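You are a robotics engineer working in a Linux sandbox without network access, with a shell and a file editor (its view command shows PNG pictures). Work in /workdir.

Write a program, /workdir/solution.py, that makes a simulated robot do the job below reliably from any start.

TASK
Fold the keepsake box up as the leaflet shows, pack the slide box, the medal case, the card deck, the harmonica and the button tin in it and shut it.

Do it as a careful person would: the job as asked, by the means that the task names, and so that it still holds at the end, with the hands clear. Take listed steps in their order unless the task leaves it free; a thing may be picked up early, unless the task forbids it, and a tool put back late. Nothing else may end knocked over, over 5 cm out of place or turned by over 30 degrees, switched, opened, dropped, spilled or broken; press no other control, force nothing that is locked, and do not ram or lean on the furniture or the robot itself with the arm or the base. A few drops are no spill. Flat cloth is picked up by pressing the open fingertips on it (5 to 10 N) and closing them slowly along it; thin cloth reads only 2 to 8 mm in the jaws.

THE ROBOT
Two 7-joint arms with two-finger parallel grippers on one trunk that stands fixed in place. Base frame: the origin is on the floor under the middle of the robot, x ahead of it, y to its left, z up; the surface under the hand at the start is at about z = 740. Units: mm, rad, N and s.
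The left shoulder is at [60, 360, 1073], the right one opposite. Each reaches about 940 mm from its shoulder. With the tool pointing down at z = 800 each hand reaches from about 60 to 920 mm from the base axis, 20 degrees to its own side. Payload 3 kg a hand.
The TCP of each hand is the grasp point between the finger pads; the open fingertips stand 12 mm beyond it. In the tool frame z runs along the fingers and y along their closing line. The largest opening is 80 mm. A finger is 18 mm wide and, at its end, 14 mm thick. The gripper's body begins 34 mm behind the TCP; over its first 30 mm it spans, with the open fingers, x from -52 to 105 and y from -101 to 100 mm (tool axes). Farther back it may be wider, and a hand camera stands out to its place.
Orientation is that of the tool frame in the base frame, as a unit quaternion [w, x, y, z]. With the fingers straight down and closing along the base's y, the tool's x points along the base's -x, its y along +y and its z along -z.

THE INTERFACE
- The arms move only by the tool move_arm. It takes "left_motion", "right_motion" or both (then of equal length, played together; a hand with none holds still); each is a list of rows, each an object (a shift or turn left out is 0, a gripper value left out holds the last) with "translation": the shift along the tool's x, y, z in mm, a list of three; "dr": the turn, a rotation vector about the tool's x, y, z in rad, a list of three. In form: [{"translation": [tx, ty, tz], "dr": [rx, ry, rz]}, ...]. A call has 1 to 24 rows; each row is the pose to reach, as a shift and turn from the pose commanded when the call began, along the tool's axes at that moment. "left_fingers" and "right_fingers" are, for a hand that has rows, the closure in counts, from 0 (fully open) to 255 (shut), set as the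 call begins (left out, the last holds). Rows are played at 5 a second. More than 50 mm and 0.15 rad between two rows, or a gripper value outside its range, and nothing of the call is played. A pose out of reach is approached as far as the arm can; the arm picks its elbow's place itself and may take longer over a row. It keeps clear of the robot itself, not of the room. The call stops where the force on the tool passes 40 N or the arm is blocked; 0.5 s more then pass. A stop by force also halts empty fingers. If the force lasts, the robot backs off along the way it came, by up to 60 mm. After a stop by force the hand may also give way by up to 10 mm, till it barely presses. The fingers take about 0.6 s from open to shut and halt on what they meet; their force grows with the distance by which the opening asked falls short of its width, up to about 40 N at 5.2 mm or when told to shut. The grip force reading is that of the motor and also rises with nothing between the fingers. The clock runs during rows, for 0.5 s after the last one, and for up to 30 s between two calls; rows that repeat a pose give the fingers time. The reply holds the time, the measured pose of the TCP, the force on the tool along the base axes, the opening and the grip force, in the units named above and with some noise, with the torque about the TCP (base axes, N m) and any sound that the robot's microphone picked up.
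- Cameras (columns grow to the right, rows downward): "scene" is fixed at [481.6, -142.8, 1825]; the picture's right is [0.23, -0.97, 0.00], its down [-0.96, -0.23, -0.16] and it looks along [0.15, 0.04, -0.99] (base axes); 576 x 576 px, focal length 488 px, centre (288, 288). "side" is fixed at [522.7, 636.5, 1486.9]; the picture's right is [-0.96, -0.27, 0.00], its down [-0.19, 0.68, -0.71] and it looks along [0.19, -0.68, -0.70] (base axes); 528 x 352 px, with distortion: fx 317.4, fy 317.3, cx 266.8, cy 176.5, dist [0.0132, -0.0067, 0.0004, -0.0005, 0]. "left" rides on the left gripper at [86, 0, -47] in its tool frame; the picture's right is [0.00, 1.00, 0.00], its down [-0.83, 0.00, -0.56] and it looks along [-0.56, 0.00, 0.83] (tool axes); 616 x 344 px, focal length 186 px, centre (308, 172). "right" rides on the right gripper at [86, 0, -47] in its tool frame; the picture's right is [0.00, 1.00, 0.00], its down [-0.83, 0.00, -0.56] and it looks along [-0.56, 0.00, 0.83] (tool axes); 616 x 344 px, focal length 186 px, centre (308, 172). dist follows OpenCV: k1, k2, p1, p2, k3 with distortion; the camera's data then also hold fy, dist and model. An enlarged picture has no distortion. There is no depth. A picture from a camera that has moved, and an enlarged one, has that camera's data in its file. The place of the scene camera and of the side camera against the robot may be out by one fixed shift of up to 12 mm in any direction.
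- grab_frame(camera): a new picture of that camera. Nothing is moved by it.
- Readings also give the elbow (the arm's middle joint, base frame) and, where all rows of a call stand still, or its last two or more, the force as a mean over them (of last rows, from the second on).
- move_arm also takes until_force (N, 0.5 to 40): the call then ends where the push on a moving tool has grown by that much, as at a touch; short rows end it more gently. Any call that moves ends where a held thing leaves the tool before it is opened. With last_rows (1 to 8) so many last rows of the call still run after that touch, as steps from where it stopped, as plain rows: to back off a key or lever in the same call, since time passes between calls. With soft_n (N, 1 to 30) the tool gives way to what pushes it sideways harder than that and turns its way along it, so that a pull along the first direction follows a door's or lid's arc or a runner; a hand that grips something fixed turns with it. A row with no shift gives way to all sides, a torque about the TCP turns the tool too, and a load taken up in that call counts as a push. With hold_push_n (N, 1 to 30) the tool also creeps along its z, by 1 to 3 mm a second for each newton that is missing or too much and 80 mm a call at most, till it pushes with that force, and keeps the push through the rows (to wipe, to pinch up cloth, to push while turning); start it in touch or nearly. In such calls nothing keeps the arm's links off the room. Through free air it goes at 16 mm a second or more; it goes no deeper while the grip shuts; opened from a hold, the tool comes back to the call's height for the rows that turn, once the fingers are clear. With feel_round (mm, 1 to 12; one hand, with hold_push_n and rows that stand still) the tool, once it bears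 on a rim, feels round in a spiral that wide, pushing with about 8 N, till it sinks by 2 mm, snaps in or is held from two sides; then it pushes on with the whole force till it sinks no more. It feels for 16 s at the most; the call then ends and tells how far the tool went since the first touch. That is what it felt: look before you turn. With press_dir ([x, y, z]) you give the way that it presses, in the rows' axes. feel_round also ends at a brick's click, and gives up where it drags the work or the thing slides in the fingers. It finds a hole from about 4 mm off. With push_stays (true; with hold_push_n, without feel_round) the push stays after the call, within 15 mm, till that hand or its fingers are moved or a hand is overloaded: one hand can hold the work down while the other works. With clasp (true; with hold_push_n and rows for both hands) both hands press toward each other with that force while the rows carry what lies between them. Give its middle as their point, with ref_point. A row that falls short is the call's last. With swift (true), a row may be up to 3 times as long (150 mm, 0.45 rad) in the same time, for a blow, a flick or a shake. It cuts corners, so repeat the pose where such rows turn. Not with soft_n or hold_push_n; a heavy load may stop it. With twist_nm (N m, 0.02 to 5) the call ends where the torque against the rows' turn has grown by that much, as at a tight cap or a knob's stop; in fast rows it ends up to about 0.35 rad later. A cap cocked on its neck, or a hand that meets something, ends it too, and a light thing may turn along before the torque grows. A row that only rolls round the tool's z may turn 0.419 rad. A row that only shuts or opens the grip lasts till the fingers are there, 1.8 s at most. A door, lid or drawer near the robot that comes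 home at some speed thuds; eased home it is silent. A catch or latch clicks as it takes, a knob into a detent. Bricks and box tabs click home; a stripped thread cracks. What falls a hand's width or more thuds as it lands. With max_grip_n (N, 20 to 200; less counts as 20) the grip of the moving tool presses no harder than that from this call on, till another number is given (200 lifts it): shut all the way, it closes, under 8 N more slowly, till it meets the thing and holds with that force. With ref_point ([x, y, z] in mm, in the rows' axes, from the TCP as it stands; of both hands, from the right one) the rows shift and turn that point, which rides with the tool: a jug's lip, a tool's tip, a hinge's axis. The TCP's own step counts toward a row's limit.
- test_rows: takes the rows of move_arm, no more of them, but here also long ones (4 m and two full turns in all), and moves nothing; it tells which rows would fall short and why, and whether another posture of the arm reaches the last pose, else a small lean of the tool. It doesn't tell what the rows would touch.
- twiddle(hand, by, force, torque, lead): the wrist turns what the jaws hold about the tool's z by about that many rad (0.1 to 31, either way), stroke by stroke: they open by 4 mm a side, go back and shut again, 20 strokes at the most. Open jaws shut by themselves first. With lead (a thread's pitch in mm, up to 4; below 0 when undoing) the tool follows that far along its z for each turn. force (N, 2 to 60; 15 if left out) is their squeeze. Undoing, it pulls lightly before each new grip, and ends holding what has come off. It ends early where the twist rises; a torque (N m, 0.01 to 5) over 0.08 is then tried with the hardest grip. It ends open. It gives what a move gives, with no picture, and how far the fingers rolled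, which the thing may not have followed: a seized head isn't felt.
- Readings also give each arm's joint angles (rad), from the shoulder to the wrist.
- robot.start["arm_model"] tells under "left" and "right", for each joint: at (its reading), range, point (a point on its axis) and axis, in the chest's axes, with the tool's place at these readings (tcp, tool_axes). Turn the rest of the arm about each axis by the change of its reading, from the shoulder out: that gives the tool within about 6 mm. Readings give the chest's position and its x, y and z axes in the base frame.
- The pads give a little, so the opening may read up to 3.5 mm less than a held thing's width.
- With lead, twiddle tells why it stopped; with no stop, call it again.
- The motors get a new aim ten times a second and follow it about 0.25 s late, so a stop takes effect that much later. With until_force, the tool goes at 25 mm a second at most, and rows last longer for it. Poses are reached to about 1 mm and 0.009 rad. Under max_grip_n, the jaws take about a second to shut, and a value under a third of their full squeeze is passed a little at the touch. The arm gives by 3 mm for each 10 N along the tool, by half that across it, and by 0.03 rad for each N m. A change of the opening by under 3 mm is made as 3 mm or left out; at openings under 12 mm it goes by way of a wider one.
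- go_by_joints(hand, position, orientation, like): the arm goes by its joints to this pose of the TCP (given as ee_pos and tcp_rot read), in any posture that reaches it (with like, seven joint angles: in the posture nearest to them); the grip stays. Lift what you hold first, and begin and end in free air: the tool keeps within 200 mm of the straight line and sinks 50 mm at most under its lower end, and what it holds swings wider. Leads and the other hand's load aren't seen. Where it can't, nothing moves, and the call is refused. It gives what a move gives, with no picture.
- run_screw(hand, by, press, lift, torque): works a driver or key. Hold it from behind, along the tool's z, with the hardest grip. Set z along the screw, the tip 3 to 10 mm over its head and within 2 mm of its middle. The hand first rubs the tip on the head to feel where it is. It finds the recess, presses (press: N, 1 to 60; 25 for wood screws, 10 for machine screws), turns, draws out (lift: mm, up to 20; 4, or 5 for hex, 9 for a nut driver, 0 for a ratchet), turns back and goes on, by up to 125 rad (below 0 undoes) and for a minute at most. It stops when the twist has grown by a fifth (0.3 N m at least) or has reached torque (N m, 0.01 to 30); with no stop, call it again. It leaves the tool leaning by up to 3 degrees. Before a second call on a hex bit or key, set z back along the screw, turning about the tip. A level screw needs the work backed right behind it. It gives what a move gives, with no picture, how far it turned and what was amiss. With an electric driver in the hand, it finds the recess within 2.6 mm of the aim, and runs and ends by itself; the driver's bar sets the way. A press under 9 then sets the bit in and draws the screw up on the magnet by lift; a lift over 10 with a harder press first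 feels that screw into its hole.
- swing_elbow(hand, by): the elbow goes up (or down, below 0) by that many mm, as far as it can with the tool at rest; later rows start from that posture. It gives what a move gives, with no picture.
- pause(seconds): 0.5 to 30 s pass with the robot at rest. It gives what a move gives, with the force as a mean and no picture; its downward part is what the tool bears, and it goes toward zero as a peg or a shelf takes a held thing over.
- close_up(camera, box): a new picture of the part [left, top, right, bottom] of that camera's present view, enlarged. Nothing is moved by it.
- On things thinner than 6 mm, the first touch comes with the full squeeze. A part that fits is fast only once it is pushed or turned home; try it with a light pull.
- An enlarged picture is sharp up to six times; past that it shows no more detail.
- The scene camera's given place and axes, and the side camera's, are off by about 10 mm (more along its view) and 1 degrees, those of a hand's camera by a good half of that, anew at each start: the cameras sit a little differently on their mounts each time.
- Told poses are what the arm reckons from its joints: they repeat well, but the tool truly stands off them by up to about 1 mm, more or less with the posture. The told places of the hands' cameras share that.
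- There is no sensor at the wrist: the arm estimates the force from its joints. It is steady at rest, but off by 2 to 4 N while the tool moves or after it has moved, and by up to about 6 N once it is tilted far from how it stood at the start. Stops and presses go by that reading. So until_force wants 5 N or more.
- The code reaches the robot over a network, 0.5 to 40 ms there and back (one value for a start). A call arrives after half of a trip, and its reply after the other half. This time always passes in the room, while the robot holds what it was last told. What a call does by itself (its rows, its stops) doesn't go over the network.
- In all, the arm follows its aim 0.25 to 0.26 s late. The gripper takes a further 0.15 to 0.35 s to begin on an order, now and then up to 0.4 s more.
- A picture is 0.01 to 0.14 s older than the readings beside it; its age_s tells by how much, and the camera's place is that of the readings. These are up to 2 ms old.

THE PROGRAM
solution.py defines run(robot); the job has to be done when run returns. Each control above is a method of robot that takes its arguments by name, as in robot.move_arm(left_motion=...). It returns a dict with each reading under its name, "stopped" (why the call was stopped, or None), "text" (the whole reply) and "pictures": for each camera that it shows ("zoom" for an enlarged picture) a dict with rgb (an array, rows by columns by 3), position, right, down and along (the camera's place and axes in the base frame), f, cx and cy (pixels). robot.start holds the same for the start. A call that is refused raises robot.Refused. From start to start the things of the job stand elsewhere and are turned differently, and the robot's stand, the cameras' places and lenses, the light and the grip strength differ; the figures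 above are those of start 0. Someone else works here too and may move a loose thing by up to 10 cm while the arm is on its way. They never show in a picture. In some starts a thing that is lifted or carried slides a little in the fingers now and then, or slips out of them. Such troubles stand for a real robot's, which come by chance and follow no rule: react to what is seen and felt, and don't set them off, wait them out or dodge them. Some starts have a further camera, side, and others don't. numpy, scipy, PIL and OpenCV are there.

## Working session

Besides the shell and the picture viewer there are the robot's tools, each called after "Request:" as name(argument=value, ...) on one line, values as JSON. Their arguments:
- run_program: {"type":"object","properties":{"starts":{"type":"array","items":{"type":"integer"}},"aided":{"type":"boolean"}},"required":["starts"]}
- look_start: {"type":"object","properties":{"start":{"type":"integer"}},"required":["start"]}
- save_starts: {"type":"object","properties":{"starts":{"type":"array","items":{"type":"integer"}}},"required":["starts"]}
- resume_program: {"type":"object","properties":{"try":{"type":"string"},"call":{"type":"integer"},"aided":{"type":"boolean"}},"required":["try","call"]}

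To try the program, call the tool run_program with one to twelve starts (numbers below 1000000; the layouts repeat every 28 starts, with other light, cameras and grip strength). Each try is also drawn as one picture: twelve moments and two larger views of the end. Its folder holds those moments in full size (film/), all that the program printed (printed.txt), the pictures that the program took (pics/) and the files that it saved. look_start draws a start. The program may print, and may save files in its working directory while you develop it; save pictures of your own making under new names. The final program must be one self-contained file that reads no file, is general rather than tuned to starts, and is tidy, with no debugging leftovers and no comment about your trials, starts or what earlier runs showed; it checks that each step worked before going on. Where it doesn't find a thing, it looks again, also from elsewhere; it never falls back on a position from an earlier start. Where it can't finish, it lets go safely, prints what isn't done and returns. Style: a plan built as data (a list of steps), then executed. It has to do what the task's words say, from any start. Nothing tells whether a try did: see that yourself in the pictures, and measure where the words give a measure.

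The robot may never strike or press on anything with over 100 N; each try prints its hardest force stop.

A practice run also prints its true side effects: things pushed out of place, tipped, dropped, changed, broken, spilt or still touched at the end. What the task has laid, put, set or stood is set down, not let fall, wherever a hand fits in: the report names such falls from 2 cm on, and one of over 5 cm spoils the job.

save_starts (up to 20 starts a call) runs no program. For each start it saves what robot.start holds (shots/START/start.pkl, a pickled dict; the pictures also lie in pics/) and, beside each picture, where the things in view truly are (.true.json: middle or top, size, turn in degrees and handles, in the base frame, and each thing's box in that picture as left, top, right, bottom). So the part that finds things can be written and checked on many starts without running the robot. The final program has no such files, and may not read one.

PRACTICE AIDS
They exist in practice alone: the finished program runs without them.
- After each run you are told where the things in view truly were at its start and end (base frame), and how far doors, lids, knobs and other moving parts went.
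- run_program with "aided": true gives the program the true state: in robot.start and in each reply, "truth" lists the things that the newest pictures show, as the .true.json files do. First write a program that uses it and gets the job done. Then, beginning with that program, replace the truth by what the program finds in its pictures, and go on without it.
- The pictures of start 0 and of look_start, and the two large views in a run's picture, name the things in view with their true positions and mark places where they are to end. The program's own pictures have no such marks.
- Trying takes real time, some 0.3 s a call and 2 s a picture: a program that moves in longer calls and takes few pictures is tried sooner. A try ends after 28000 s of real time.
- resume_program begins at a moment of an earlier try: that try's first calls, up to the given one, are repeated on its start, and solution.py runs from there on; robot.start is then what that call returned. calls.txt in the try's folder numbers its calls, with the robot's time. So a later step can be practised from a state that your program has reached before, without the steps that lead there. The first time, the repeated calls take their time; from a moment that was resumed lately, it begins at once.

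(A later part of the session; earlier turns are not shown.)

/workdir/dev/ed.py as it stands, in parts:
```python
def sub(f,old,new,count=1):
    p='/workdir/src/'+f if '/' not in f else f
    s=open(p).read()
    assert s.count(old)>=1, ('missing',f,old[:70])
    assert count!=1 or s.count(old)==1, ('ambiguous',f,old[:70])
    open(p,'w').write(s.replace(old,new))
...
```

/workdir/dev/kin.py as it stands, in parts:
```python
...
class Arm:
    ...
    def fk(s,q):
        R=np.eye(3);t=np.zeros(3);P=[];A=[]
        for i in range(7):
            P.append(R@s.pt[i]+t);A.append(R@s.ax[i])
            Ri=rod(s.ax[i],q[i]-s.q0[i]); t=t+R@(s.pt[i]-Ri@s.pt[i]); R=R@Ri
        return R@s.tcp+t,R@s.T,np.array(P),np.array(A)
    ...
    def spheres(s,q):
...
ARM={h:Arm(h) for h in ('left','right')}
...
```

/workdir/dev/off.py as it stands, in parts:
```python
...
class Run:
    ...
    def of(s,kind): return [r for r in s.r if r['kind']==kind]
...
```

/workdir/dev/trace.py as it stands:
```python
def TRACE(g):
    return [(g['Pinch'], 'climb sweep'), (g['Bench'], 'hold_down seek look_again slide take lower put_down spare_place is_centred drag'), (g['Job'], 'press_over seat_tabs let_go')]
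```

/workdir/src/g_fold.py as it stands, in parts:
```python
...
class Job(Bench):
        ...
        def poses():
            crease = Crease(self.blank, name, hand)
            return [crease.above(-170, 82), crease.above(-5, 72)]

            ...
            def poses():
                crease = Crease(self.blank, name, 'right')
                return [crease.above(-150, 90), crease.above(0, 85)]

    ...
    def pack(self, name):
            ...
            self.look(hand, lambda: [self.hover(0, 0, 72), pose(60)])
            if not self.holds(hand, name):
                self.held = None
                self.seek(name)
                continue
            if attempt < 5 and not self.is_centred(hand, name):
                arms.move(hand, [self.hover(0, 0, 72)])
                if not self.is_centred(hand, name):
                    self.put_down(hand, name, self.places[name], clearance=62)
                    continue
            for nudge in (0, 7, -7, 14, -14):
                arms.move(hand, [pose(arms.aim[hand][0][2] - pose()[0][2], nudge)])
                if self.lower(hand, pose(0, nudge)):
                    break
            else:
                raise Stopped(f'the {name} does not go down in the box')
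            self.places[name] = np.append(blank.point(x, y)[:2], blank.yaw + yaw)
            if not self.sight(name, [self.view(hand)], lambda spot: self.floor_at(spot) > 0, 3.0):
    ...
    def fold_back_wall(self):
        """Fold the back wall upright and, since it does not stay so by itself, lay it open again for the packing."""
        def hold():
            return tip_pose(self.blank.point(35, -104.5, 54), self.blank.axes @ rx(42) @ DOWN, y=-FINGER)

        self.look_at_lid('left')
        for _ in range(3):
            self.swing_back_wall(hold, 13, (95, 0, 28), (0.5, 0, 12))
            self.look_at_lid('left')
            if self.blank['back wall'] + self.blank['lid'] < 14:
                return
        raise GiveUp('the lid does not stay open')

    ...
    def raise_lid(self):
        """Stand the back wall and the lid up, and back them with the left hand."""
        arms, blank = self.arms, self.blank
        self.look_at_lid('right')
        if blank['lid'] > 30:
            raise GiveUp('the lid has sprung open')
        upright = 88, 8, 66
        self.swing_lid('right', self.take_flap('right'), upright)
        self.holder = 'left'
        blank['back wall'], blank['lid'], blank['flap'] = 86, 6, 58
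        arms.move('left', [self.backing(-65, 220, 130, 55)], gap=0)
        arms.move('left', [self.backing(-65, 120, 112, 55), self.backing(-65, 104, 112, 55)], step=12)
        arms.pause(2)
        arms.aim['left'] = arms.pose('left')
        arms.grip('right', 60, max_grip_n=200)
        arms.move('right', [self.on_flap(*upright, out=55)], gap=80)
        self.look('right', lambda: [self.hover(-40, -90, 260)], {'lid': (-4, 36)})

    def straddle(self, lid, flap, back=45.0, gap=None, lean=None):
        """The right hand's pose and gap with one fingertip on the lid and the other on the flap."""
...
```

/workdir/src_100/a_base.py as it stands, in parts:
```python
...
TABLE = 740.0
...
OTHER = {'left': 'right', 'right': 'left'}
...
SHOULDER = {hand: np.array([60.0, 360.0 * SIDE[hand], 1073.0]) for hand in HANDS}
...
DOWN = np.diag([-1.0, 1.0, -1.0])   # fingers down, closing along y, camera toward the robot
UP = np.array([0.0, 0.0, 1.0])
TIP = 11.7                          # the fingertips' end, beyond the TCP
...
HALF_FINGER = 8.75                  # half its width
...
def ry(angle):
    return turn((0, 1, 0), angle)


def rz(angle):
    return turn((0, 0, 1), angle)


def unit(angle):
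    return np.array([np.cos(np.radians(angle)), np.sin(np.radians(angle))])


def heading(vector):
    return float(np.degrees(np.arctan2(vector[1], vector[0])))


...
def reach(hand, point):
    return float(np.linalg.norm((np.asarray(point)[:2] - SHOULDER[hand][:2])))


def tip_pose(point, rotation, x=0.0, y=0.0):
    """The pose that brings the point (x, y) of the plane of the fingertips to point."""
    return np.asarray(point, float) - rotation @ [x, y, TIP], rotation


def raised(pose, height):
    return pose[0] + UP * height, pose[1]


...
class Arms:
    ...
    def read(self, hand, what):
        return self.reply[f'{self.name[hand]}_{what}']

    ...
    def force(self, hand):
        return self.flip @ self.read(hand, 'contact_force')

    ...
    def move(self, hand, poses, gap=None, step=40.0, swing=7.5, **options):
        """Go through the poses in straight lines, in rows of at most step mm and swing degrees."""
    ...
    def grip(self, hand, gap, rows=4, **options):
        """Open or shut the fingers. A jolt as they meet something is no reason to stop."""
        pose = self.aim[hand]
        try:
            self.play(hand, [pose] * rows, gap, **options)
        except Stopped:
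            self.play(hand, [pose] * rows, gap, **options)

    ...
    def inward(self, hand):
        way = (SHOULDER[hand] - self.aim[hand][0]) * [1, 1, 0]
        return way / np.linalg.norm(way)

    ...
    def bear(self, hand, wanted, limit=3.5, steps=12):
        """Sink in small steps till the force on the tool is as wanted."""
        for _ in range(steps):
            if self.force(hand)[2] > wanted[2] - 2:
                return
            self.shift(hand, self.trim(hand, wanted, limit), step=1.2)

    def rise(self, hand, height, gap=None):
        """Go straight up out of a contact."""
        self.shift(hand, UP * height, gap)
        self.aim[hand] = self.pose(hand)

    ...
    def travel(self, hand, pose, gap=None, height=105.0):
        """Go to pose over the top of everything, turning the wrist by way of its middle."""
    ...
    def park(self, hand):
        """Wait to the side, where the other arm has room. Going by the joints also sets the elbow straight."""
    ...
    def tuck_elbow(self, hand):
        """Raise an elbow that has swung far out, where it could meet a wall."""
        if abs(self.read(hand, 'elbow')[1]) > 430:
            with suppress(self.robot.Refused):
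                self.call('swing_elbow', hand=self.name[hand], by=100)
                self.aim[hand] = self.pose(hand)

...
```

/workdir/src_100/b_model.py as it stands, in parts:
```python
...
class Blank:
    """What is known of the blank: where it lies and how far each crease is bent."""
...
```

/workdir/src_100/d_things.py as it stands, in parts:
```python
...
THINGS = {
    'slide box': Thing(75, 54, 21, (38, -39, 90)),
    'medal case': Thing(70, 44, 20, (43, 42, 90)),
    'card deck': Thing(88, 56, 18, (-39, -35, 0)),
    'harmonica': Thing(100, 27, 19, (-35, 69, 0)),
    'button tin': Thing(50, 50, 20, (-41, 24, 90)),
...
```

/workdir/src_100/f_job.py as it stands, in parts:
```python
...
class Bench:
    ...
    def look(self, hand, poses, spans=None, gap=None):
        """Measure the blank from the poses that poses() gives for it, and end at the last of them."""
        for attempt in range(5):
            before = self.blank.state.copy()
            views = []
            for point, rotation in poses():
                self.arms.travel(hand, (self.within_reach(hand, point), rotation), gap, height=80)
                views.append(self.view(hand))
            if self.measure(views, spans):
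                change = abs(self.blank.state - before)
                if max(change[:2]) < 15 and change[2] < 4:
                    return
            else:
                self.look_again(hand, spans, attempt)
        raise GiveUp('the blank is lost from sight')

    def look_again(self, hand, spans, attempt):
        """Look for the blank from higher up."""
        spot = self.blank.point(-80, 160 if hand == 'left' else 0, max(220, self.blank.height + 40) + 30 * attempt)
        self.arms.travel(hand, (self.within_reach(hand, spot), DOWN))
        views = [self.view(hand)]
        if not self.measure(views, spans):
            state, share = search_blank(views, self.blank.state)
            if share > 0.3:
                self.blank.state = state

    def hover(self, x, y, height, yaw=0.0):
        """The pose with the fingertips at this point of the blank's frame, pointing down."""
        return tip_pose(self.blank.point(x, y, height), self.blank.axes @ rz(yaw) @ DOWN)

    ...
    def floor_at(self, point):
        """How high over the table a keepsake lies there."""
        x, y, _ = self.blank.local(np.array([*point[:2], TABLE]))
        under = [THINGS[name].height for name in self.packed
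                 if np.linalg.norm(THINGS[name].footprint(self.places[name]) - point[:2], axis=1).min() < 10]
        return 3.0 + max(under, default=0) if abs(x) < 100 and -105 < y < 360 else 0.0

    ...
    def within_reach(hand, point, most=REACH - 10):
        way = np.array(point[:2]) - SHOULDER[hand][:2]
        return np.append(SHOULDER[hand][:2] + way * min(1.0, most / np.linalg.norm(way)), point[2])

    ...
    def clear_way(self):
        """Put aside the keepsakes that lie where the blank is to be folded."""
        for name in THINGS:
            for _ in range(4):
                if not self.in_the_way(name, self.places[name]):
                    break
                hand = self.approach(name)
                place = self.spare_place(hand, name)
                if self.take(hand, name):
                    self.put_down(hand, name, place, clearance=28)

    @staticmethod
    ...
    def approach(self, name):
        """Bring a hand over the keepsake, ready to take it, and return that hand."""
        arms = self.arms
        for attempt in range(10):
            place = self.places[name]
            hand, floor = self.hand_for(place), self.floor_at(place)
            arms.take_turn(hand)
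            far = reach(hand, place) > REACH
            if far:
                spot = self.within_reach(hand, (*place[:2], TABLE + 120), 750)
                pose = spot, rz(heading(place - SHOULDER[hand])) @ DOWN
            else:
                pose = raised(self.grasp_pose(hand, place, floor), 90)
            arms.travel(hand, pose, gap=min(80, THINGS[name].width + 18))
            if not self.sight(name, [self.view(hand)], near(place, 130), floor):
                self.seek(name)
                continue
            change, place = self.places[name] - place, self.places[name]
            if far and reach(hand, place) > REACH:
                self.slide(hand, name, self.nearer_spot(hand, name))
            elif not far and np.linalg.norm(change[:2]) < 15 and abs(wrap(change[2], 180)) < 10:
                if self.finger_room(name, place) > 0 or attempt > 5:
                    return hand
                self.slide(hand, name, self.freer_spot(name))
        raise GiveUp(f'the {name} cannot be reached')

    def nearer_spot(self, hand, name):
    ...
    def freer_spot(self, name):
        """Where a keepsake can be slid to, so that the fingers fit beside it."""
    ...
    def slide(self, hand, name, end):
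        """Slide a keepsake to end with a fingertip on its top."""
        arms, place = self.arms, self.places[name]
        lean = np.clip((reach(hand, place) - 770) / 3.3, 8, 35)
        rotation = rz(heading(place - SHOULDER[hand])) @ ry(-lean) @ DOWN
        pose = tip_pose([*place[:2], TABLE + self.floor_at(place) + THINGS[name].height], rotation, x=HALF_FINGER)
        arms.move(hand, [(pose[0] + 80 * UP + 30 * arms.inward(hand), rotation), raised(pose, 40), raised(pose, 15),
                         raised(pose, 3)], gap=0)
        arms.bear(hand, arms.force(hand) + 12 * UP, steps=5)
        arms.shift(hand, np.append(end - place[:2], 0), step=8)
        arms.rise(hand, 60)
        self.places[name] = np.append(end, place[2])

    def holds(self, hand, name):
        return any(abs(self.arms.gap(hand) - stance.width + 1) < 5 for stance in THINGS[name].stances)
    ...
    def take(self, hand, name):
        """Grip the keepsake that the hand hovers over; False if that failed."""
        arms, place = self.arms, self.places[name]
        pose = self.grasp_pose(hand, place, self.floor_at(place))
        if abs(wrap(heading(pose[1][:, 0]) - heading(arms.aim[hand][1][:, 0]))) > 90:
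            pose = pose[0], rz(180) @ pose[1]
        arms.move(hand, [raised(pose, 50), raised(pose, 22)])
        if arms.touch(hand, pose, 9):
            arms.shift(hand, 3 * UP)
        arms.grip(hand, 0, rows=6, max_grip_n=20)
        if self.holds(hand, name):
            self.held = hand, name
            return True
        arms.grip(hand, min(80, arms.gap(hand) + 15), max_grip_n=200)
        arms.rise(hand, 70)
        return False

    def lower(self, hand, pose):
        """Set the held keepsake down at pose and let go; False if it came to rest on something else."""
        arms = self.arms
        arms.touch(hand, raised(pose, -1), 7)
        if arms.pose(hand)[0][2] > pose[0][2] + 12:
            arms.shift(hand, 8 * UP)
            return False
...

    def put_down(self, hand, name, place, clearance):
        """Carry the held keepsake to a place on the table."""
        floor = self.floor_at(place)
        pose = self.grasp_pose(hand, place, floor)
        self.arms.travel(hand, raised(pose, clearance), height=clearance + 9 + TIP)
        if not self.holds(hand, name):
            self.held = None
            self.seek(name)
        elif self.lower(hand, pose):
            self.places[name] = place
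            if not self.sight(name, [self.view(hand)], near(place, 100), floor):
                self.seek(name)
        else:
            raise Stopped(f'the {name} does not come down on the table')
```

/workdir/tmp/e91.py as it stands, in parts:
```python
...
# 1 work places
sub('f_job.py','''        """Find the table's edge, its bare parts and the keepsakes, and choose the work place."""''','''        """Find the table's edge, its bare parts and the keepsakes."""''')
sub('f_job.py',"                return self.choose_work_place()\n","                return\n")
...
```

```bash
cd /workdir/dev && cat kin.py swingclr.py
```

```text
import numpy as np,pickle
from scipy.spatial.transform import Rotation as Rot
np.set_printoptions(precision=2,suppress=True,linewidth=160)
def rz(a): return Rot.from_euler('z',a,degrees=True).as_matrix()
def rv(axis,a):
    axis=np.array(axis,float); return Rot.from_rotvec(axis/np.linalg.norm(axis)*np.radians(a)).as_matrix()
DOWN=np.diag([-1.,1.,-1.])
M=pickle.load(open('/workdir/shots/0/start.pkl','rb'))['arm_model']
def rod(a,t):
    K=np.array([[0,-a[2],a[1]],[a[2],0,-a[0]],[-a[1],a[0],0]]); return np.eye(3)+np.sin(t)*K+(1-np.cos(t))*K@K
class Arm:
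    def __init__(s,h):
        m=M[h]; s.q0=np.array(m['at']); s.lim=np.array(m['range']); s.pt=np.array(m['point'])+[0,0,1073]; s.ax=np.array(m['axis']); s.ax/=np.linalg.norm(s.ax,axis=1)[:,None]
        s.tcp=np.array(m['tcp'])+[0,0,1073]; s.T=np.array(m['tool_axes']).T; s.h=h
    def fk(s,q):
        R=np.eye(3);t=np.zeros(3);P=[];A=[]
        for i in range(7):
            P.append(R@s.pt[i]+t);A.append(R@s.ax[i])
            Ri=rod(s.ax[i],q[i]-s.q0[i]); t=t+R@(s.pt[i]-Ri@s.pt[i]); R=R@Ri
        return R@s.tcp+t,R@s.T,np.array(P),np.array(A)
    def ik(s,p,R,q,it=60,null=0.15):
        q=np.array(q,float); mid=s.lim.mean(1); half=(s.lim[:,1]-s.lim[:,0])/2
        for k in range(it):
            t,T,P,A=s.fk(q)
            e=np.r_[(p-t)/300,Rot.from_matrix(R@T.T).as_rotvec()]
            J=np.vstack([np.cross(A,t-P).T/300,A.T])
            Ji=J.T@np.linalg.inv(J@J.T+1e-3*np.eye(6))
            g=-((q-mid)/half)**5*(null if k<it-12 else 0)*3
            dq=Ji@e+(np.eye(7)-Ji@J)@g
            dq*=min(1,0.4/max(abs(dq).max(),1e-9))
            q=np.clip(q+dq,s.lim[:,0],s.lim[:,1])
        t,T,P,A=s.fk(q)
        err=np.linalg.norm(p-t)+300*Rot.from_matrix(R@T.T).magnitude()
        return q,err,np.minimum(q-s.lim[:,0],s.lim[:,1]-q)
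    def spheres(s,q):
        t,T,P,A=s.fk(q); S=[]
        def cap(a,b,r):
            for u in np.linspace(0,1,max(2,int(np.linalg.norm(b-a)/30))): S.append(np.r_[a+(b-a)*u,r])
        cap(P[1],P[2],65);cap(P[3]-A[3]*50,P[3]+A[3]*50,65)
        e=P[4]-A[4]*np.sign(A[4]@(P[4]-P[3]))*384
        cap(e,P[4],62); cap(P[5]-A[5]*70,P[5]+A[5]*70,55)
        cap(t-T[:,2]*260,t-T[:,2]*130,52)
        for z in (-55,-75): cap(t+T@[0,-75,z],t+T@[0,75,z],30)
        cap(t+T@[90,0,-50],t+T@[20,0,-95],20);cap(t+T@[-38,0,-55],t+T@[-38,0,-85],18)
        return np.array(S)
ARM={h:Arm(h) for h in ('left','right')}
def clearance(ql,qr):
    a=ARM['left'].spheres(ql);b=ARM['right'].spheres(qr)
    D=np.linalg.norm(a[:,None,:3]-b[None,:,:3],axis=2)-a[:,None,3]-b[None,:,3]
    i,j=np.unravel_index(D.argmin(),D.shape); return D.min(),a[i,:3],b[j,:3]
if __name__=='__main__':
    for h,q,p in (('left',[0.634, 0.73, 0.12, 1.51, -0.103, 0.906, 0.979],[591.4, -115.5, 875.8]),('right',[-0.159, 1.326, 0.935, 0.766, -0.929, 1.346, 0.248],[839.1, -197.5, 856.7])):
        print(ARM[h].fk(q)[0],p)
    print(clearance([0.634, 0.73, 0.12, 1.51, -0.103, 0.906, 0.979],[-0.159, 1.326, 0.935, 0.766, -0.929, 1.346, 0.248]))
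    A=ARM['right']
    # min joint margin (deg) for right arm, tilt about y (outward +) and tilt about x (lean to the right +)
    for y in (-250,-100,50):
      for x in (470,620,780):
        print('pos',x,y)
        for tx in (0,25,45):
            row=[]
            for ty in (-60,-45,-30,-15,0,15,30,45,60):
                R=rv([1,0,0],tx)@rv([0,1,0],-ty)@DOWN
                q,e,m=A.ik(np.array([x,y,760.]),R,A.q0)
                row.append('  x ' if e>3 else f'{np.degrees(m[:6].min()):3.0f}{"abcdefg"[m[:6].argmin()]}')
            print('  lean',tx,' '.join(row))
import sys; sys.path.insert(0,'/workdir/dev')
import kin,glob,numpy as np,itertools
G={}
exec(''.join(open(f).read() for f in sorted(glob.glob('/workdir/src/[a-z]_*.py'))),G); globals().update({k:v for k,v in G.items() if not k.startswith('__')})
def follow(h,q,p0,r0,poses):
    out=[]
    for p,r in poses:
        spin=Rotation.from_matrix(r0.T@r).as_rotvec(); n=max(1,int(np.linalg.norm(p-p0)/40),int(np.degrees(np.linalg.norm(spin))/8))
        for u in np.arange(1,n+1)/n:
            q,e,m=kin.ARM[h].ik(p0+(p-p0)*u,r0@Rotation.from_rotvec(spin*u).as_matrix(),q,it=16)
        p0,r0=p,r; out.append((q,e,m.min()))
    return out
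def park(h):
    s=-0.17*SIDE[h]; q=np.array([s,-0.68,0,2.98,0,0.85,s]); p=np.array([350.,410*SIDE[h],970]); q,e,m=kin.ARM[h].ik(p,DOWN,q); return q,p,DOWN
def trial(cx,cy,hx,hlean,hry,gx,gry,back,lean,hrz=90):
    b=Blank(); b.state[:3]=cx,cy,0
    R=ry(hry)@rx(hlean)@rz(hrz)@DOWN
    ps=[tip_pose(b.point(hx,-103.2,z),R,x=HALF_FINGER) for z in (115,54)]
    qr,er,mr=follow('right',*park('right'),ps)[-1]
    def on(back,lean):
        y,z=np.array([106.5,1.5])+(51.1+207.5)*unit(back)+30*unit(90+lean)
        return b.point(gx,y,z),rx(lean)@ry(gry)@DOWN
    L=follow('left',*park('left'),[on(back*u,-17+(lean+17)*u) for u in np.linspace(0,1,7)])
    c=[kin.clearance(q,qr) for q,e,m in L]
    i=int(np.argmin([x[0] for x in c]))
    return round(c[i][0]),i,(c[i][1]-b.point(0,0)).round(),(c[i][2]-b.point(0,0)).round(),'err',round(er,1),round(max(e for q,e,m in L),1),'marg',round(np.degrees(mr)),round(np.degrees(min(m for q,e,m in L))),'elb',kin.ARM['right'].fk(qr)[2][3].round(),kin.ARM['left'].fk(L[-1][0])[2][3].round()
if __name__=='__main__':
  for cx in (600,655):
    for a in [(0,25,0,-30,-15,91,38),(0,33,0,-30,-15,91,38),(0,33,0,-30,-15,89,25),(0,33,0,-30,-15,89,15),(50,33,0,-50,-15,89,25),(0,45,0,-30,-15,89,30,-90),(0,45,0,-30,-15,89,38,-90),(0,40,0,-30,-15,89,30,0)]:
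        print(cx,a,trial(cx,-30,*a))
```

```bash
cd /workdir/dev && cat > elb.py <<'E'
import sys,re,glob
from off import *
import kin
def steps(R):
    return {int(m[2]):int(m[1]) for m in re.finditer(r'#(\d+) \d+s STEP (\d+)',open(R.d+'/log.txt').read())}
def extent(R,a,b,hand='right'):
    out=[]
    for r in R.of('move'):
        if a<=r['n']<=b:
            flip=R.vr[max(R.vr)]['flip'][1,1]
            name=hand if flip>0 else OTHER[hand]
            if r['hand']!=name: continue
            q=np.array(r['q'][name]); S=kin.ARM[name].spheres(q); P=kin.ARM[name].fk(q)[2]
            ext=(abs(S[:,1])+S[:,3]); i=ext.argmax()
            out.append((r['n'],q,P[3]*[1,flip,1],ext[i],S[i,:3],r))
    return out
if __name__=='__main__':
    for name in sys.argv[1:]:
        R=Run(name); st=steps(R); print('==',name,{k:v for k,v in st.items() if k>25})
        for n,q,e,x,s,r in extent(R,st[27],st.get(29,9999)):
            lean=np.degrees(np.arcsin(Rotation.from_quat(np.roll(r['rot'],-1)).as_matrix()[1,2]))
            print(n,np.array(r['pos']).round()-[0,0,740],f'lean{lean:.0f}','q',np.array2string(q,precision=2),'elb',e.round(),'ext',round(x),s.round(),'J' if r['rows']==0 else '')
E
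python3 elb.py 102_start87
```

```text
== 102_start87 {26: 1281, 27: 1293, 28: 1317}
1294 [ 420. -143.  271.] lean-0 q [ 0.38 -0.31  0.16  2.57  0.06  0.88  0.5 ] elb [  38. -355. 1399.] ext 463 [  63. -398. 1401.] 
1297 [591. 161.  38.] lean-12 q [ 0.75  1.01  0.13  1.28 -0.57  0.91  1.16] elb [ 282. -141. 1171.] ext 425 [  60. -360. 1073.] 
1298 [591. 161.  37.] lean-12 q [ 0.74  1.01  0.13  1.28 -0.57  0.9   1.16] elb [ 282. -141. 1171.] ext 425 [  60. -360. 1073.] 
1299 [591. 151.  88.] lean-4 q [ 0.67  0.84  0.17  1.48 -0.54  0.76  1.15] elb [ 279. -170. 1223.] ext 425 [  60. -360. 1073.] 
1300 [591. 131. 135.] lean3 q [ 0.56  0.69  0.23  1.67 -0.48  0.61  1.1 ] elb [ 272. -205. 1267.] ext 425 [  60. -360. 1073.] 
1301 [591. 103. 176.] lean11 q [ 0.42  0.55  0.31  1.84 -0.39  0.47  1.01] elb [ 262. -242. 1301.] ext 425 [  60. -360. 1073.] 
1302 [591.  75. 204.] lean18 q [ 0.25  0.46  0.44  1.98 -0.24  0.33  0.86] elb [ 253. -275. 1322.] ext 425 [  60. -360. 1073.] 
1303 [590.  44. 228.] lean26 q [-0.02  0.41  0.67  2.1  -0.04  0.23  0.65] elb [ 246. -312. 1337.] ext 427 [ 185. -362. 1363.] 
1304 [591.   9. 248.] lean33 q [-0.39  0.43  1.    2.21  0.15  0.15  0.41] elb [ 246. -361. 1342.] ext 475 [ 182. -410. 1360.] 
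1305 [591. -28. 261.] lean41 q [-0.73  0.55  1.29  2.3   0.21  0.1   0.26] elb [ 251. -424. 1330.] ext 536 [ 183. -471. 1342.] 
1306 [590. -67. 269.] lean48 q [-0.96  0.73  1.44  2.37  0.19  0.07  0.15] elb [ 252. -491. 1302.] ext 597 [ 181. -532. 1309.] 
1307 [590. -67. 269.] lean48 q [-0.3   0.16  0.76  2.23  1.39  0.51 -0.64] elb [ 181. -338. 1376.] ext 448 [ 203. -383. 1370.] J
1308 [ 590. -107.  271.] lean55 q [-0.4   0.12  0.72  2.29  1.53  0.72 -0.79] elb [ 172. -348. 1380.] ext 461 [ 187. -396. 1376.] 
1309 [ 590. -147.  267.] lean61 q [-0.48  0.12  0.67  2.33  1.59  0.9  -0.89] elb [ 174. -362. 1379.] ext 476 [ 183. -411. 1375.] 
1313 [ 590. -147.  267.] lean62 q [-0.48  0.12  0.67  2.33  1.6   0.91 -0.89] elb [ 175. -362. 1379.] ext 476 [ 184. -411. 1375.] 
1314 [ 589. -197.  289.] lean62 q [-0.55  0.04  0.6   2.35  1.51  1.03 -0.84] elb [ 154. -363. 1386.] ext 479 [ 519. -427. 1131.] 
1315 [ 578. -296.  271.] lean0 q [-0.51 -0.01  0.63  2.24  0.01  0.91  0.12] elb [ 140. -349. 1389.] ext 464 [ 146. -399. 1390.] 
1318 [ 579. -296.  326.] lean0 q [-0.5  -0.08  0.61  2.16  0.06  1.04  0.08] elb [ 119. -338. 1394.] ext 453 [ 124. -388. 1396.] 
1319 [ 655. -123.  314.] lean-8 q [-0.2   0.42  0.73  1.64 -0.42  1.28  0.65] elb [ 253. -342. 1336.] ext 450 [ 187. -385. 1361.] 
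1320 [ 655. -124.  254.] lean-8 q [-0.18  0.48  0.69  1.72 -0.46  1.16  0.69] elb [ 268. -344. 1325.] ext 452 [ 288. -387. 1310.] 
1321 [ 653. -227.  225.] lean-8 q [-0.36  0.39  0.67  1.91 -0.45  1.01  0.55] elb [ 247. -376. 1340.] ext 488 [ 260. -423. 1328.] 
1323 [ 652. -306.  131.] lean-10 q [-0.39  0.5   0.54  2.   -0.6   0.82  0.55] elb [ 274. -402. 1316.] ext 515 [ 279. -450. 1303.] 
1324 [ 652. -280.  124.] lean-11 q [-0.35  0.53  0.55  1.98 -0.64  0.83  0.63] elb [ 282. -396. 1310.] ext 509 [ 289. -444. 1296.] 
1325 [ 652. -280.  120.] lean-5 q [-0.43  0.55  0.6   2.   -0.56  0.76  0.54] elb [ 281. -410. 1308.] ext 523 [ 286. -458. 1293.] 
1326 [ 653. -281.  117.] lean0 q [-0.49  0.56  0.64  2.02 -0.49  0.71  0.47] elb [ 281. -422. 1306.] ext 534 [ 284. -469. 1290.] 
1327 [ 652. -279.  115.] lean5 q [-0.55  0.58  0.68  2.04 -0.43  0.68  0.4 ] elb [ 280. -433. 1303.] ext 545 [ 283. -480. 1285.] 
1328 [ 653. -278.  114.] lean8 q [-0.59  0.6   0.71  2.04 -0.39  0.65  0.35] elb [ 281. -442. 1299.] ext 554 [ 283. -489. 1280.] 
1329 [ 653. -276.  110.] lean13 q [-0.64  0.63  0.75  2.05 -0.33  0.63  0.29] elb [ 282. -455. 1292.] ext 566 [ 283. -501. 1272.] 
1330 [ 653. -279.   98.] lean17 q [-0.68  0.68  0.78  2.05 -0.3   0.6   0.24] elb [ 286. -470. 1281.] ext 580 [ 285. -515. 1259.] 
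1331 [ 653. -280.   95.] lean18 q [-0.66  0.67  0.74  2.05 -0.24  0.57  0.17] elb [ 287. -466. 1283.] ext 576 [ 286. -511. 1261.] 
1332 [ 653. -280.   95.] lean18 q [-0.66  0.67  0.74  2.05 -0.24  0.58  0.18] elb [ 287. -466. 1283.] ext 576 [ 286. -511. 1261.] 
1333 [ 654. -281.  329.] lean18 q [-0.92  0.27  1.05  1.92  0.09  1.04  0.08] elb [ 191. -414. 1367.] ext 528 [ 196. -463. 1356.] 
1334 [ 350. -409.  230.] lean-0 q [-0.02 -0.69 -0.17  2.98 -0.15  0.85 -0.06] elb [ -79. -371. 1369.] ext 529 [ 258. -474. 1177.] J
1337 [ 418. -146.  273.] lean0 q [ 0.3  -0.33  0.24  2.57  0.1   0.89  0.47] elb [  30. -349. 1398.] ext 457 [  54. -392. 1402.] 
1342 [ 418. -146.  273.] lean0 q [ 0.3  -0.33  0.24  2.58  0.1   0.88  0.47] elb [  30. -349. 1398.] ext 457 [  54. -392. 1402.] 
1343 [ 418. -146.  311.] lean0 q [ 0.3  -0.38  0.23  2.52  0.1   0.99  0.46] elb [  13. -355. 1396.] ext 464 [  37. -399. 1400.] 
1344 [ 350. -410.  230.] lean0 q [-0.02 -0.69 -0.18  2.98 -0.15  0.85 -0.06] elb [ -80. -372. 1368.] ext 530 [ 257. -475. 1177.] J
```

```bash
cd /workdir/runs && for d in 10[02]_start*; do echo -n "$d "; awk '/STEP 20 /{p=1} /STEP 21 /{p=0} p' $d/log.txt | grep measure | tail -1 | grep -o "BW=[-0-9/na]*\|LID=[-0-9/na]*\|FL=[-0-9/na]*" | tr '\n' ' '; echo; done
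```

```text
100_start56 BW=2/2 LID=-1/-2 FL=54/50 
100_start57 BW=2/3 LID=-1/-2 FL=51/47 
100_start58 BW=2/3 LID=-0/-2 FL=54/51 
100_start59 BW=3/3 LID=-3/-2 FL=55/51 
100_start60 BW=2/3 LID=-1/-2 FL=51/48 
100_start61 BW=1/3 LID=-0/-2 FL=56/52 
100_start62 BW=1/3 LID=-0/-2 FL=52/49 
100_start63 BW=1/3 LID=-1/-2 FL=53/50 
100_start64 BW=1/3 LID=-1/-2 FL=55/51 
100_start65 BW=0/2 LID=-1/-2 FL=56/53 
100_start66 BW=2/3 LID=-2/-2 FL=52/49 
100_start68 BW=3/4 LID=-2/-2 FL=49/47 
102_start57 BW=5/8 LID=1/-2 FL=54/55 
102_start60 BW=2/3 LID=-1/-2 FL=53/57 
102_start66 BW=1/3 LID=0/-2 FL=53/57 
102_start67 BW=5/7 LID=0/-2 FL=55/55 
102_start68 BW=2/4 LID=-0/-2 FL=50/57 
102_start69 BW=1/4 LID=-0/-2 FL=53/57 
102_start84 BW=1/3 LID=-0/-2 FL=53/57 
102_start86 BW=1/3 LID=0/-2 FL=54/57 
102_start87 BW=1/3 LID=0/-2 FL=55/55 
102_start89 BW=5/7 LID=1/-2 FL=54/56 
102_start91 BW=1/3 LID=0/-2 FL=55/55 
102_start93 BW=2/3 LID=-1/-2 FL=55/55 
```

```bash
cd /workdir/dev && cat > ext.py <<'E'
import sys,glob,os
from elb import *
for pat in sys.argv[1:]:
  for d in sorted(glob.glob('/workdir/runs/'+pat)):
    R=Run(os.path.basename(d)); st=steps(R); ks=sorted(st)
    row=[]
    for i,k in enumerate(ks):
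        E=extent(R,st[k],st[ks[i+1]] if i+1<len(ks) else 99999)
        E=[e for e in E if not (e[5]['rows']==0 and e[3]<535)]
        if E:
            m=max(E,key=lambda e:e[3])
            if m[3]>545 or k in (27,28): row.append(f'{k}:{m[3]:.0f}(z{m[4][2]-740:.0f})')
    print(os.path.basename(d),' '.join(row))
E
python3 ext.py '102_start*' '100_start59' '100_start56'; python3 elb.py 102_start84 | cut -c1-130
```

```text
102_start57 27:558(z591) 28:545(z510)
102_start60 27:521(z647) 28:534(z539)
102_start66 23:607(z99) 27:588(z578) 28:571(z518)
102_start67 
102_start68 27:566(z579) 28:575(z516)
102_start69 23:576(z76) 25:562(z92) 27:546(z594) 28:555(z526)
102_start84 23:568(z71) 24:591(z244) 25:562(z88) 27:587(z579) 28:569(z521)
102_start86 23:610(z93) 27:502(z654) 28:592(z501) 29:559(z523)
102_start87 27:597(z569) 28:580(z519)
102_start89 
102_start91 27:542(z599) 28:501(z550)
102_start93 
100_start59 27:477(z639) 28:433(z325)
100_start56 23:567(z70) 24:583(z86) 25:561(z186) 27:523(z646) 28:494(z552)
== 102_start84 {26: 1425, 27: 1437, 28: 1461, 29: 1484, 30: 1497}
1438 [ 418. -146.  272.] lean-0 q [ 0.48 -0.32  0.06  2.57  0.02  0.88  0.52] elb [  39. -365. 1399.] ext 473 [  65. -408. 1400.] 
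1441 [587. 160.  37.] lean-12 q [ 0.79  1.    0.07  1.3  -0.51  0.88  1.14] elb [ 274. -136. 1175.] ext 425 [  60. -360. 1073.] 
1442 [587. 159.  36.] lean-12 q [ 0.79  1.    0.06  1.31 -0.51  0.88  1.13] elb [ 274. -136. 1175.] ext 425 [  60. -360. 1073.] 
1443 [588. 149.  87.] lean-4 q [ 0.72  0.83  0.1   1.5  -0.47  0.74  1.12] elb [ 272. -164. 1226.] ext 425 [  60. -360. 1073.] 
1444 [587. 129. 135.] lean3 q [ 0.62  0.67  0.16  1.69 -0.41  0.59  1.06] elb [ 264. -199. 1271.] ext 425 [  60. -360. 1073.] 
1445 [587. 100. 176.] lean11 q [ 0.49  0.53  0.24  1.86 -0.31  0.46  0.96] elb [ 253. -235. 1305.] ext 425 [  60. -360. 1073.] 
1446 [588.  73. 204.] lean18 q [ 0.31  0.44  0.38  2.   -0.16  0.33  0.81] elb [ 245. -269. 1326.] ext 425 [  60. -360. 1073.] 
1447 [587.  41. 228.] lean26 q [0.03 0.38 0.62 2.12 0.07 0.23 0.56] elb [ 238. -306. 1341.] ext 425 [  60. -360. 1073.] 
1448 [588.   7. 247.] lean33 q [-0.34  0.39  0.97  2.21  0.31  0.16  0.29] elb [ 237. -351. 1347.] ext 465 [ 173. -400. 1365.] 
1449 [588. -31. 260.] lean41 q [-0.71  0.5   1.29  2.29  0.42  0.12  0.1 ] elb [ 242. -411. 1339.] ext 523 [ 175. -458. 1350.] 
1450 [589. -69. 268.] lean48 q [-0.95  0.68  1.46  2.36  0.42  0.1  -0.02] elb [ 246. -480. 1313.] ext 587 [ 175. -522. 1319.] 
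1451 [589. -69. 269.] lean48 q [-0.1   0.13  0.55  2.24  1.42  0.56 -0.65] elb [ 174. -329. 1377.] ext 439 [ 196. -374. 1374.] J
1452 [ 587. -107.  270.] lean55 q [-0.18  0.1   0.5   2.29  1.55  0.75 -0.79] elb [ 168. -340. 1381.] ext 453 [ 183. -388. 1378.] 
1453 [ 587. -147.  267.] lean62 q [-0.26  0.1   0.44  2.33  1.6   0.95 -0.89] elb [ 173. -354. 1379.] ext 468 [ 181. -403. 1377.] 
1457 [ 587. -147.  266.] lean62 q [-0.26  0.11  0.44  2.33  1.6   0.94 -0.89] elb [ 173. -354. 1379.] ext 468 [ 182. -403. 1377.] 
1458 [ 587. -197.  289.] lean62 q [-0.32  0.04  0.37  2.35  1.5   1.05 -0.84] elb [ 154. -360. 1386.] ext 479 [ 521. -427. 1131.] 
1459 [ 579. -297.  271.] lean-0 q [-0.29 -0.01  0.41  2.24 -0.    0.9   0.11] elb [ 140. -349. 1390.] ext 464 [ 146. -399. 1390.] 
1462 [ 578. -297.  324.] lean-0 q [-0.29 -0.07  0.4   2.17  0.03  1.04  0.09] elb [ 119. -344. 1394.] ext 458 [ 125. -393. 1395.] 
1463 [ 653. -124.  314.] lean-8 q [-0.05  0.37  0.55  1.66 -0.33  1.25  0.59] elb [ 242. -327. 1343.] ext 436 [ 263. -371. 1333.] 
1464 [ 653. -124.  254.] lean-8 q [-0.04  0.43  0.52  1.74 -0.37  1.12  0.62] elb [ 257. -327. 1331.] ext 436 [ 278. -371. 1321.] 
1465 [ 654. -231.  225.] lean-8 q [-0.18  0.35  0.46  1.92 -0.35  0.97  0.47] elb [ 240. -355. 1345.] ext 468 [ 253. -403. 1338.] 
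1467 [ 653. -310.  130.] lean-10 q [-0.25  0.47  0.38  2.01 -0.5   0.78  0.47] elb [ 272. -383. 1321.] ext 497 [ 276. -432. 1312.]
1468 [ 653. -284.  122.] lean-11 q [-0.2   0.49  0.38  1.99 -0.52  0.79  0.53] elb [ 279. -373. 1315.] ext 487 [ 285. -422. 1307.]
1469 [ 653. -284.  120.] lean-4 q [-0.27  0.5   0.43  2.01 -0.42  0.72  0.43] elb [ 278. -386. 1315.] ext 500 [ 283. -435. 1305.] 
1470 [ 653. -284.  116.] lean1 q [-0.34  0.51  0.47  2.03 -0.34  0.68  0.35] elb [ 279. -397. 1313.] ext 510 [ 283. -445. 1302.] 
1471 [ 653. -283.  114.] lean5 q [-0.39  0.52  0.52  2.04 -0.27  0.65  0.28] elb [ 279. -407. 1311.] ext 520 [ 282. -455. 1298.] 
1472 [ 653. -281.  113.] lean8 q [-0.44  0.54  0.56  2.05 -0.21  0.63  0.22] elb [ 280. -416. 1308.] ext 529 [ 282. -464. 1295.] 
1473 [ 654. -279.  109.] lean13 q [-0.5   0.56  0.6   2.05 -0.15  0.61  0.15] elb [ 282. -427. 1304.] ext 539 [ 283. -474. 1288.] 
1474 [ 653. -283.   98.] lean17 q [-0.56  0.61  0.64  2.05 -0.1   0.58  0.07] elb [ 286. -443. 1294.] ext 554 [ 286. -489. 1277.] 
1475 [ 653. -286.   87.] lean19 q [-0.59  0.65  0.66  2.05 -0.08  0.56  0.04] elb [ 290. -452. 1286.] ext 564 [ 289. -499. 1267.] 
1476 [ 653. -287.   81.] lean20 q [-0.59  0.67  0.66  2.05 -0.07  0.55  0.02] elb [ 293. -456. 1281.] ext 567 [ 291. -502. 1262.] 
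1477 [ 653. -290.   79.] lean20 q [-0.6   0.67  0.66  2.05 -0.07  0.55  0.01] elb [ 293. -458. 1280.] ext 569 [ 290. -504. 1261.] 
1478 [ 652. -291.  269.] lean20 q [-0.79  0.31  0.88  2.    0.14  0.93 -0.02] elb [ 207. -419. 1358.] ext 533 [ 210. -468. 1347.] 
1479 [ 580. -304.  272.] lean0 q [-0.76 -0.01  0.87  2.24  0.01  0.91  0.1 ] elb [ 140. -349. 1389.] ext 464 [ 145. -399. 1390.] 
1482 [ 479. -324.  207.] lean-0 q [-0.71 -0.26  0.83  2.62  0.28  0.72 -0.13] elb [  80. -297. 1393.] ext 437 [ 384. -382. 1155.] 
```

```bash
cd /workdir/dev && python3 - <<'E'
from elb import *
import os
for d in sorted(glob.glob('/workdir/runs/102_start*')):
    R=Run(os.path.basename(d)); st=steps(R)
    E=[e for e in extent(R,st[19],st[21],'left') if 1<e[5]['gap']<7]
    print(os.path.basename(d),'L elb y max',round(max(e[2][1] for e in E)),'q3',np.round([min(e[1][2] for e in E),max(e[1][2] for e in E)],2),'swings',sum(e[5]['rows']==0 for e in E))
    if 27 in st:
        E=[e for e in extent(R,st[27],st[28],'right') if 1<e[5]['gap']<7]
        print('    R',' '.join(f"{e[2][1]:.0f}/{abs(e[1][2]):.1f}{'J'*(e[5]['rows']==0)}" for e in E[3:]))
E
grep -n "tuck_elbow" ../src/*.py
```

```text
102_start57 L elb y max 410 q3 [-0.22  0.36] swings 0
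    R -228/0.2 -262/0.3 -298/0.5 -338/0.8 -389/1.1 -450/1.3 -332/0.5J -348/0.5 -363/0.4
102_start60 L elb y max 418 q3 [-0.26  0.48] swings 0
    R -194/0.2 -229/0.0 -263/0.1 -288/0.3 -307/0.4 -322/0.3 -335/0.3 -348/0.2
102_start66 L elb y max 419 q3 [-0.26  0.49] swings 0
    R -236/0.3 -270/0.4 -306/0.6 -351/1.0 -413/1.3 -481/1.5 -332/0.6J -343/0.6 -357/0.5
102_start67 L elb y max 414 q3 [-0.21  0.39] swings 0
102_start68 L elb y max 398 q3 [-0.42  0.43] swings 0
    R -271/0.6 -306/0.7 -344/0.9 -395/1.1 -458/1.3 -321/0.6J -332/0.6 -344/0.6 -358/0.5
102_start69 L elb y max 411 q3 [-0.22  0.39] swings 0
    R -217/0.1 -250/0.2 -287/0.5 -325/0.8 -360/1.1 -396/1.3 -439/1.4 -339/0.5J -353/0.4
102_start84 L elb y max 414 q3 [-0.22  0.38] swings 0
    R -235/0.2 -269/0.4 -306/0.6 -351/1.0 -411/1.3 -480/1.5 -329/0.5J -340/0.5 -354/0.4
102_start86 L elb y max 416 q3 [-0.25  0.52] swings 0
    R -210/0.0 -245/0.1 -279/0.4 -308/0.6 -328/0.7 -338/0.8 -349/0.7 -363/0.6
102_start87 L elb y max 409 q3 [-0.19  0.37] swings 0
    R -242/0.3 -275/0.4 -312/0.7 -361/1.0 -424/1.3 -491/1.4 -338/0.8J -348/0.7 -362/0.7
102_start89 L elb y max 413 q3 [-0.23  0.46] swings 0
102_start91 L elb y max 413 q3 [-0.2   0.46] swings 0
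    R -248/0.3 -281/0.5 -319/0.7 -366/1.0 -431/1.3 -298/0.1J -315/0.1 -330/0.1 -342/0.0
102_start93 L elb y max 409 q3 [-0.22  0.37] swings 0
../src/a_base.py:251:    def tuck_elbow(self, hand):
../src/g_fold.py:313:            self.arms.tuck_elbow(hand)
```

```bash
cd /workdir && cp -r src src_102 && cd dev && cat ed.py && python3 - <<'E'
from ed import *
sub('a_base.py','''        """Raise an elbow that has swung far out, where it could meet a wall."""
        if abs(self.read(hand, 'elbow')[1]) > 430:''','''        """Raise an elbow that is swinging out, where it could meet a wall."""
        if abs(self.read(hand, 'joint angles')[2]) > 0.9:''')
sub('g_fold.py','''        self.look('right', lambda: [self.hover(-40, -90, 260)], {'lid': (-4, 36)})
''','''        self.look('right', lambda: [self.hover(-40, -90, 260)], {'lid': (-4, 36)})
        arms.park('right')
''')
sub('f_job.py','''            for point, rotation in poses():
                self.arms.travel(hand, (self.within_reach(hand, point), rotation), gap, height=80)
''','''            for point, rotation in poses():
                height = self.carrying_height() if self.held else 80
                self.arms.travel(hand, (self.within_reach(hand, point), rotation), gap, height)
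''')
sub('f_job.py','''    def look_again(self, hand, spans, attempt):
''','''    def look_again(self, hand, spans=None, attempt=0):
''')
sub('f_job.py','''                    self.put_down(hand, name, place, clearance=28)
''','''                    self.put_down(hand, name, place)
''')
sub('f_job.py','''                self.slide(hand, name, self.freer_spot(name))
''','''                self.slide(hand, name, self.freer_spot(name))
                self.look_again(hand)
''')
sub('f_job.py','''        """Slide a keepsake to end with a fingertip on its top."""
        arms, place = self.arms, self.places[name]
        facing, top = rz(heading(place - SHOULDER[hand])), TABLE + self.floor_at(place) + THINGS[name].height

        def pose(spot):
            lean = np.clip((reach(hand, spot) - 770) / 3.3, 8, 35)
            return tip_pose([*spot, top], facing @ ry(-lean) @ DOWN, x=HALF_FINGER)

        start = pose(place[:2])
        arms.move(hand, [(start[0] + 80 * UP + 30 * arms.inward(hand), start[1]), raised(start, 40), raised(start, 15),
                         raised(start, 3)], gap=0)
        arms.bear(hand, arms.force(hand) + 12 * UP, steps=5)
''','''        """Slide a keepsake to end, with the shut fingers on its top, a little ahead of its middle."""
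        arms, place = self.arms, self.places[name]
        facing, top = rz(heading(place - SHOULDER[hand])), TABLE + self.floor_at(place) + THINGS[name].height
        ahead = max(0, THINGS[name].width / 2 - 16) * unit(heading(end - place[:2]))

        def pose(spot):
            lean = np.clip((reach(hand, spot) - 770) / 3.3, 8, 35)
            return tip_pose([*(spot + ahead), top], facing @ ry(-lean) @ DOWN, x=HALF_FINGER)

        start = pose(place[:2])
        arms.grip(hand, 0, rows=5)
        arms.move(hand, [(start[0] + 80 * UP + 30 * arms.inward(hand), start[1]), raised(start, 40), raised(start, 15),
                         raised(start, 3)])
        arms.bear(hand, arms.force(hand) + 12 * UP, steps=5)
''')
sub('f_job.py','''        arms.rise(hand, 70)
        return False

''','''        arms.rise(hand, 70)
        self.look_again(hand)
        return False

    def carrying_height(self):
        """How high the TCP goes, so that what it holds clears the card and the other keepsakes."""
        return max(self.blank.height, 20) + 10 + 9 + TIP

''')
sub('f_job.py','''    def put_down(self, hand, name, place, clearance):
''','''    def put_down(self, hand, name, place):
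''')
sub('f_job.py','''        self.arms.travel(hand, raised(pose, clearance), height=clearance + 9 + TIP)
''','''        height = self.carrying_height()
        self.arms.travel(hand, raised(pose, TABLE + height - pose[0][2]), height=height)
''')
sub('g_fold.py','''                    self.put_down(hand, name, self.places[name], clearance=62)
                    continue''','''                    self.put_down(hand, name, self.places[name])
                    continue''')
sub('g_fold.py','''                    self.put_down(hand, name, self.places[name], clearance=62)
''','''                    self.put_down(hand, name, self.places[name])
''')
sub('g_fold.py',"self.blank['back wall'] + self.blank['lid'] < 14","self.blank['back wall'] + self.blank['lid'] < 11")
E
python3 - <<'E'
import sys; sys.path.insert(0,'/workdir/dev')
from off import *
for name in ('102_start67','102_start89','102_start57','102_start84','102_start87','102_start60'):
    R=Run(name); 
    import re
    st={int(m[2]):int(m[1]) for m in re.finditer(r'#(\d+) \d+s STEP (\d+)',open(R.d+'/log.txt').read())}
    m=[r for r in R.of('measure') if r['n']<=st[21]][-1]
    b=Blank(); b.state=m['state'].copy(); h=b.height
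    t=np.where(np.isnan(m['true']),m['state'],m['true']); b.state=t
    print(name,round(h,1),round(b.height,1))
E
grep -n "clearance\|put_down" /workdir/dev/wrap.py /workdir/dev/mock.py /workdir/src/*.py
```

```text
def sub(f,old,new,count=1):
    p='/workdir/src/'+f if '/' not in f else f
    s=open(p).read()
    assert s.count(old)>=1, ('missing',f,old[:70])
    assert count!=1 or s.count(old)==1, ('ambiguous',f,old[:70])
    open(p,'w').write(s.replace(old,new))
def between(f,start,end,new):
    p='/workdir/src/'+f if '/' not in f else f
    s=open(p).read(); a=s.index(start); b=s.index(end,a+1) if end else len(s)
    open(p,'w').write(s[:a]+new+s[b:])
102_start67 65.4 66.5
102_start89 65.9 67.8
102_start57 67.4 69.1
102_start84 54.1 54.1
102_start87 54.2 54.2
102_start60 54.1 54.1
/workdir/dev/mock.py:32:                    c=kin.clearance(s.q['left'],s.q['right'])[0]
/workdir/src/f_job.py:325:                    self.put_down(hand, name, place)
/workdir/src/f_job.py:448:    def put_down(self, hand, name, place):
/workdir/src/g_fold.py:262:                    self.put_down(hand, name, self.places[name])
/workdir/src/g_fold.py:462:                    self.put_down(hand, name, self.places[name])
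```

```bash
cd /workdir && python3 dev/mock.py 3:470 2>&1 | tail -8; python3 dev/mk.py
```

```text
   take card deck right [ 598. -293.  -10.]
   take harmonica right [ 734. -314.  112.]
3 edge 470.0 time 1317
   ('fold the back wall up and open it again', 'near') -55 [590.0, 40.0, 1026.0]
   ('bring the lid down and tuck its flap in', 'near') -39 [650.0, -82.0, 785.0]
```

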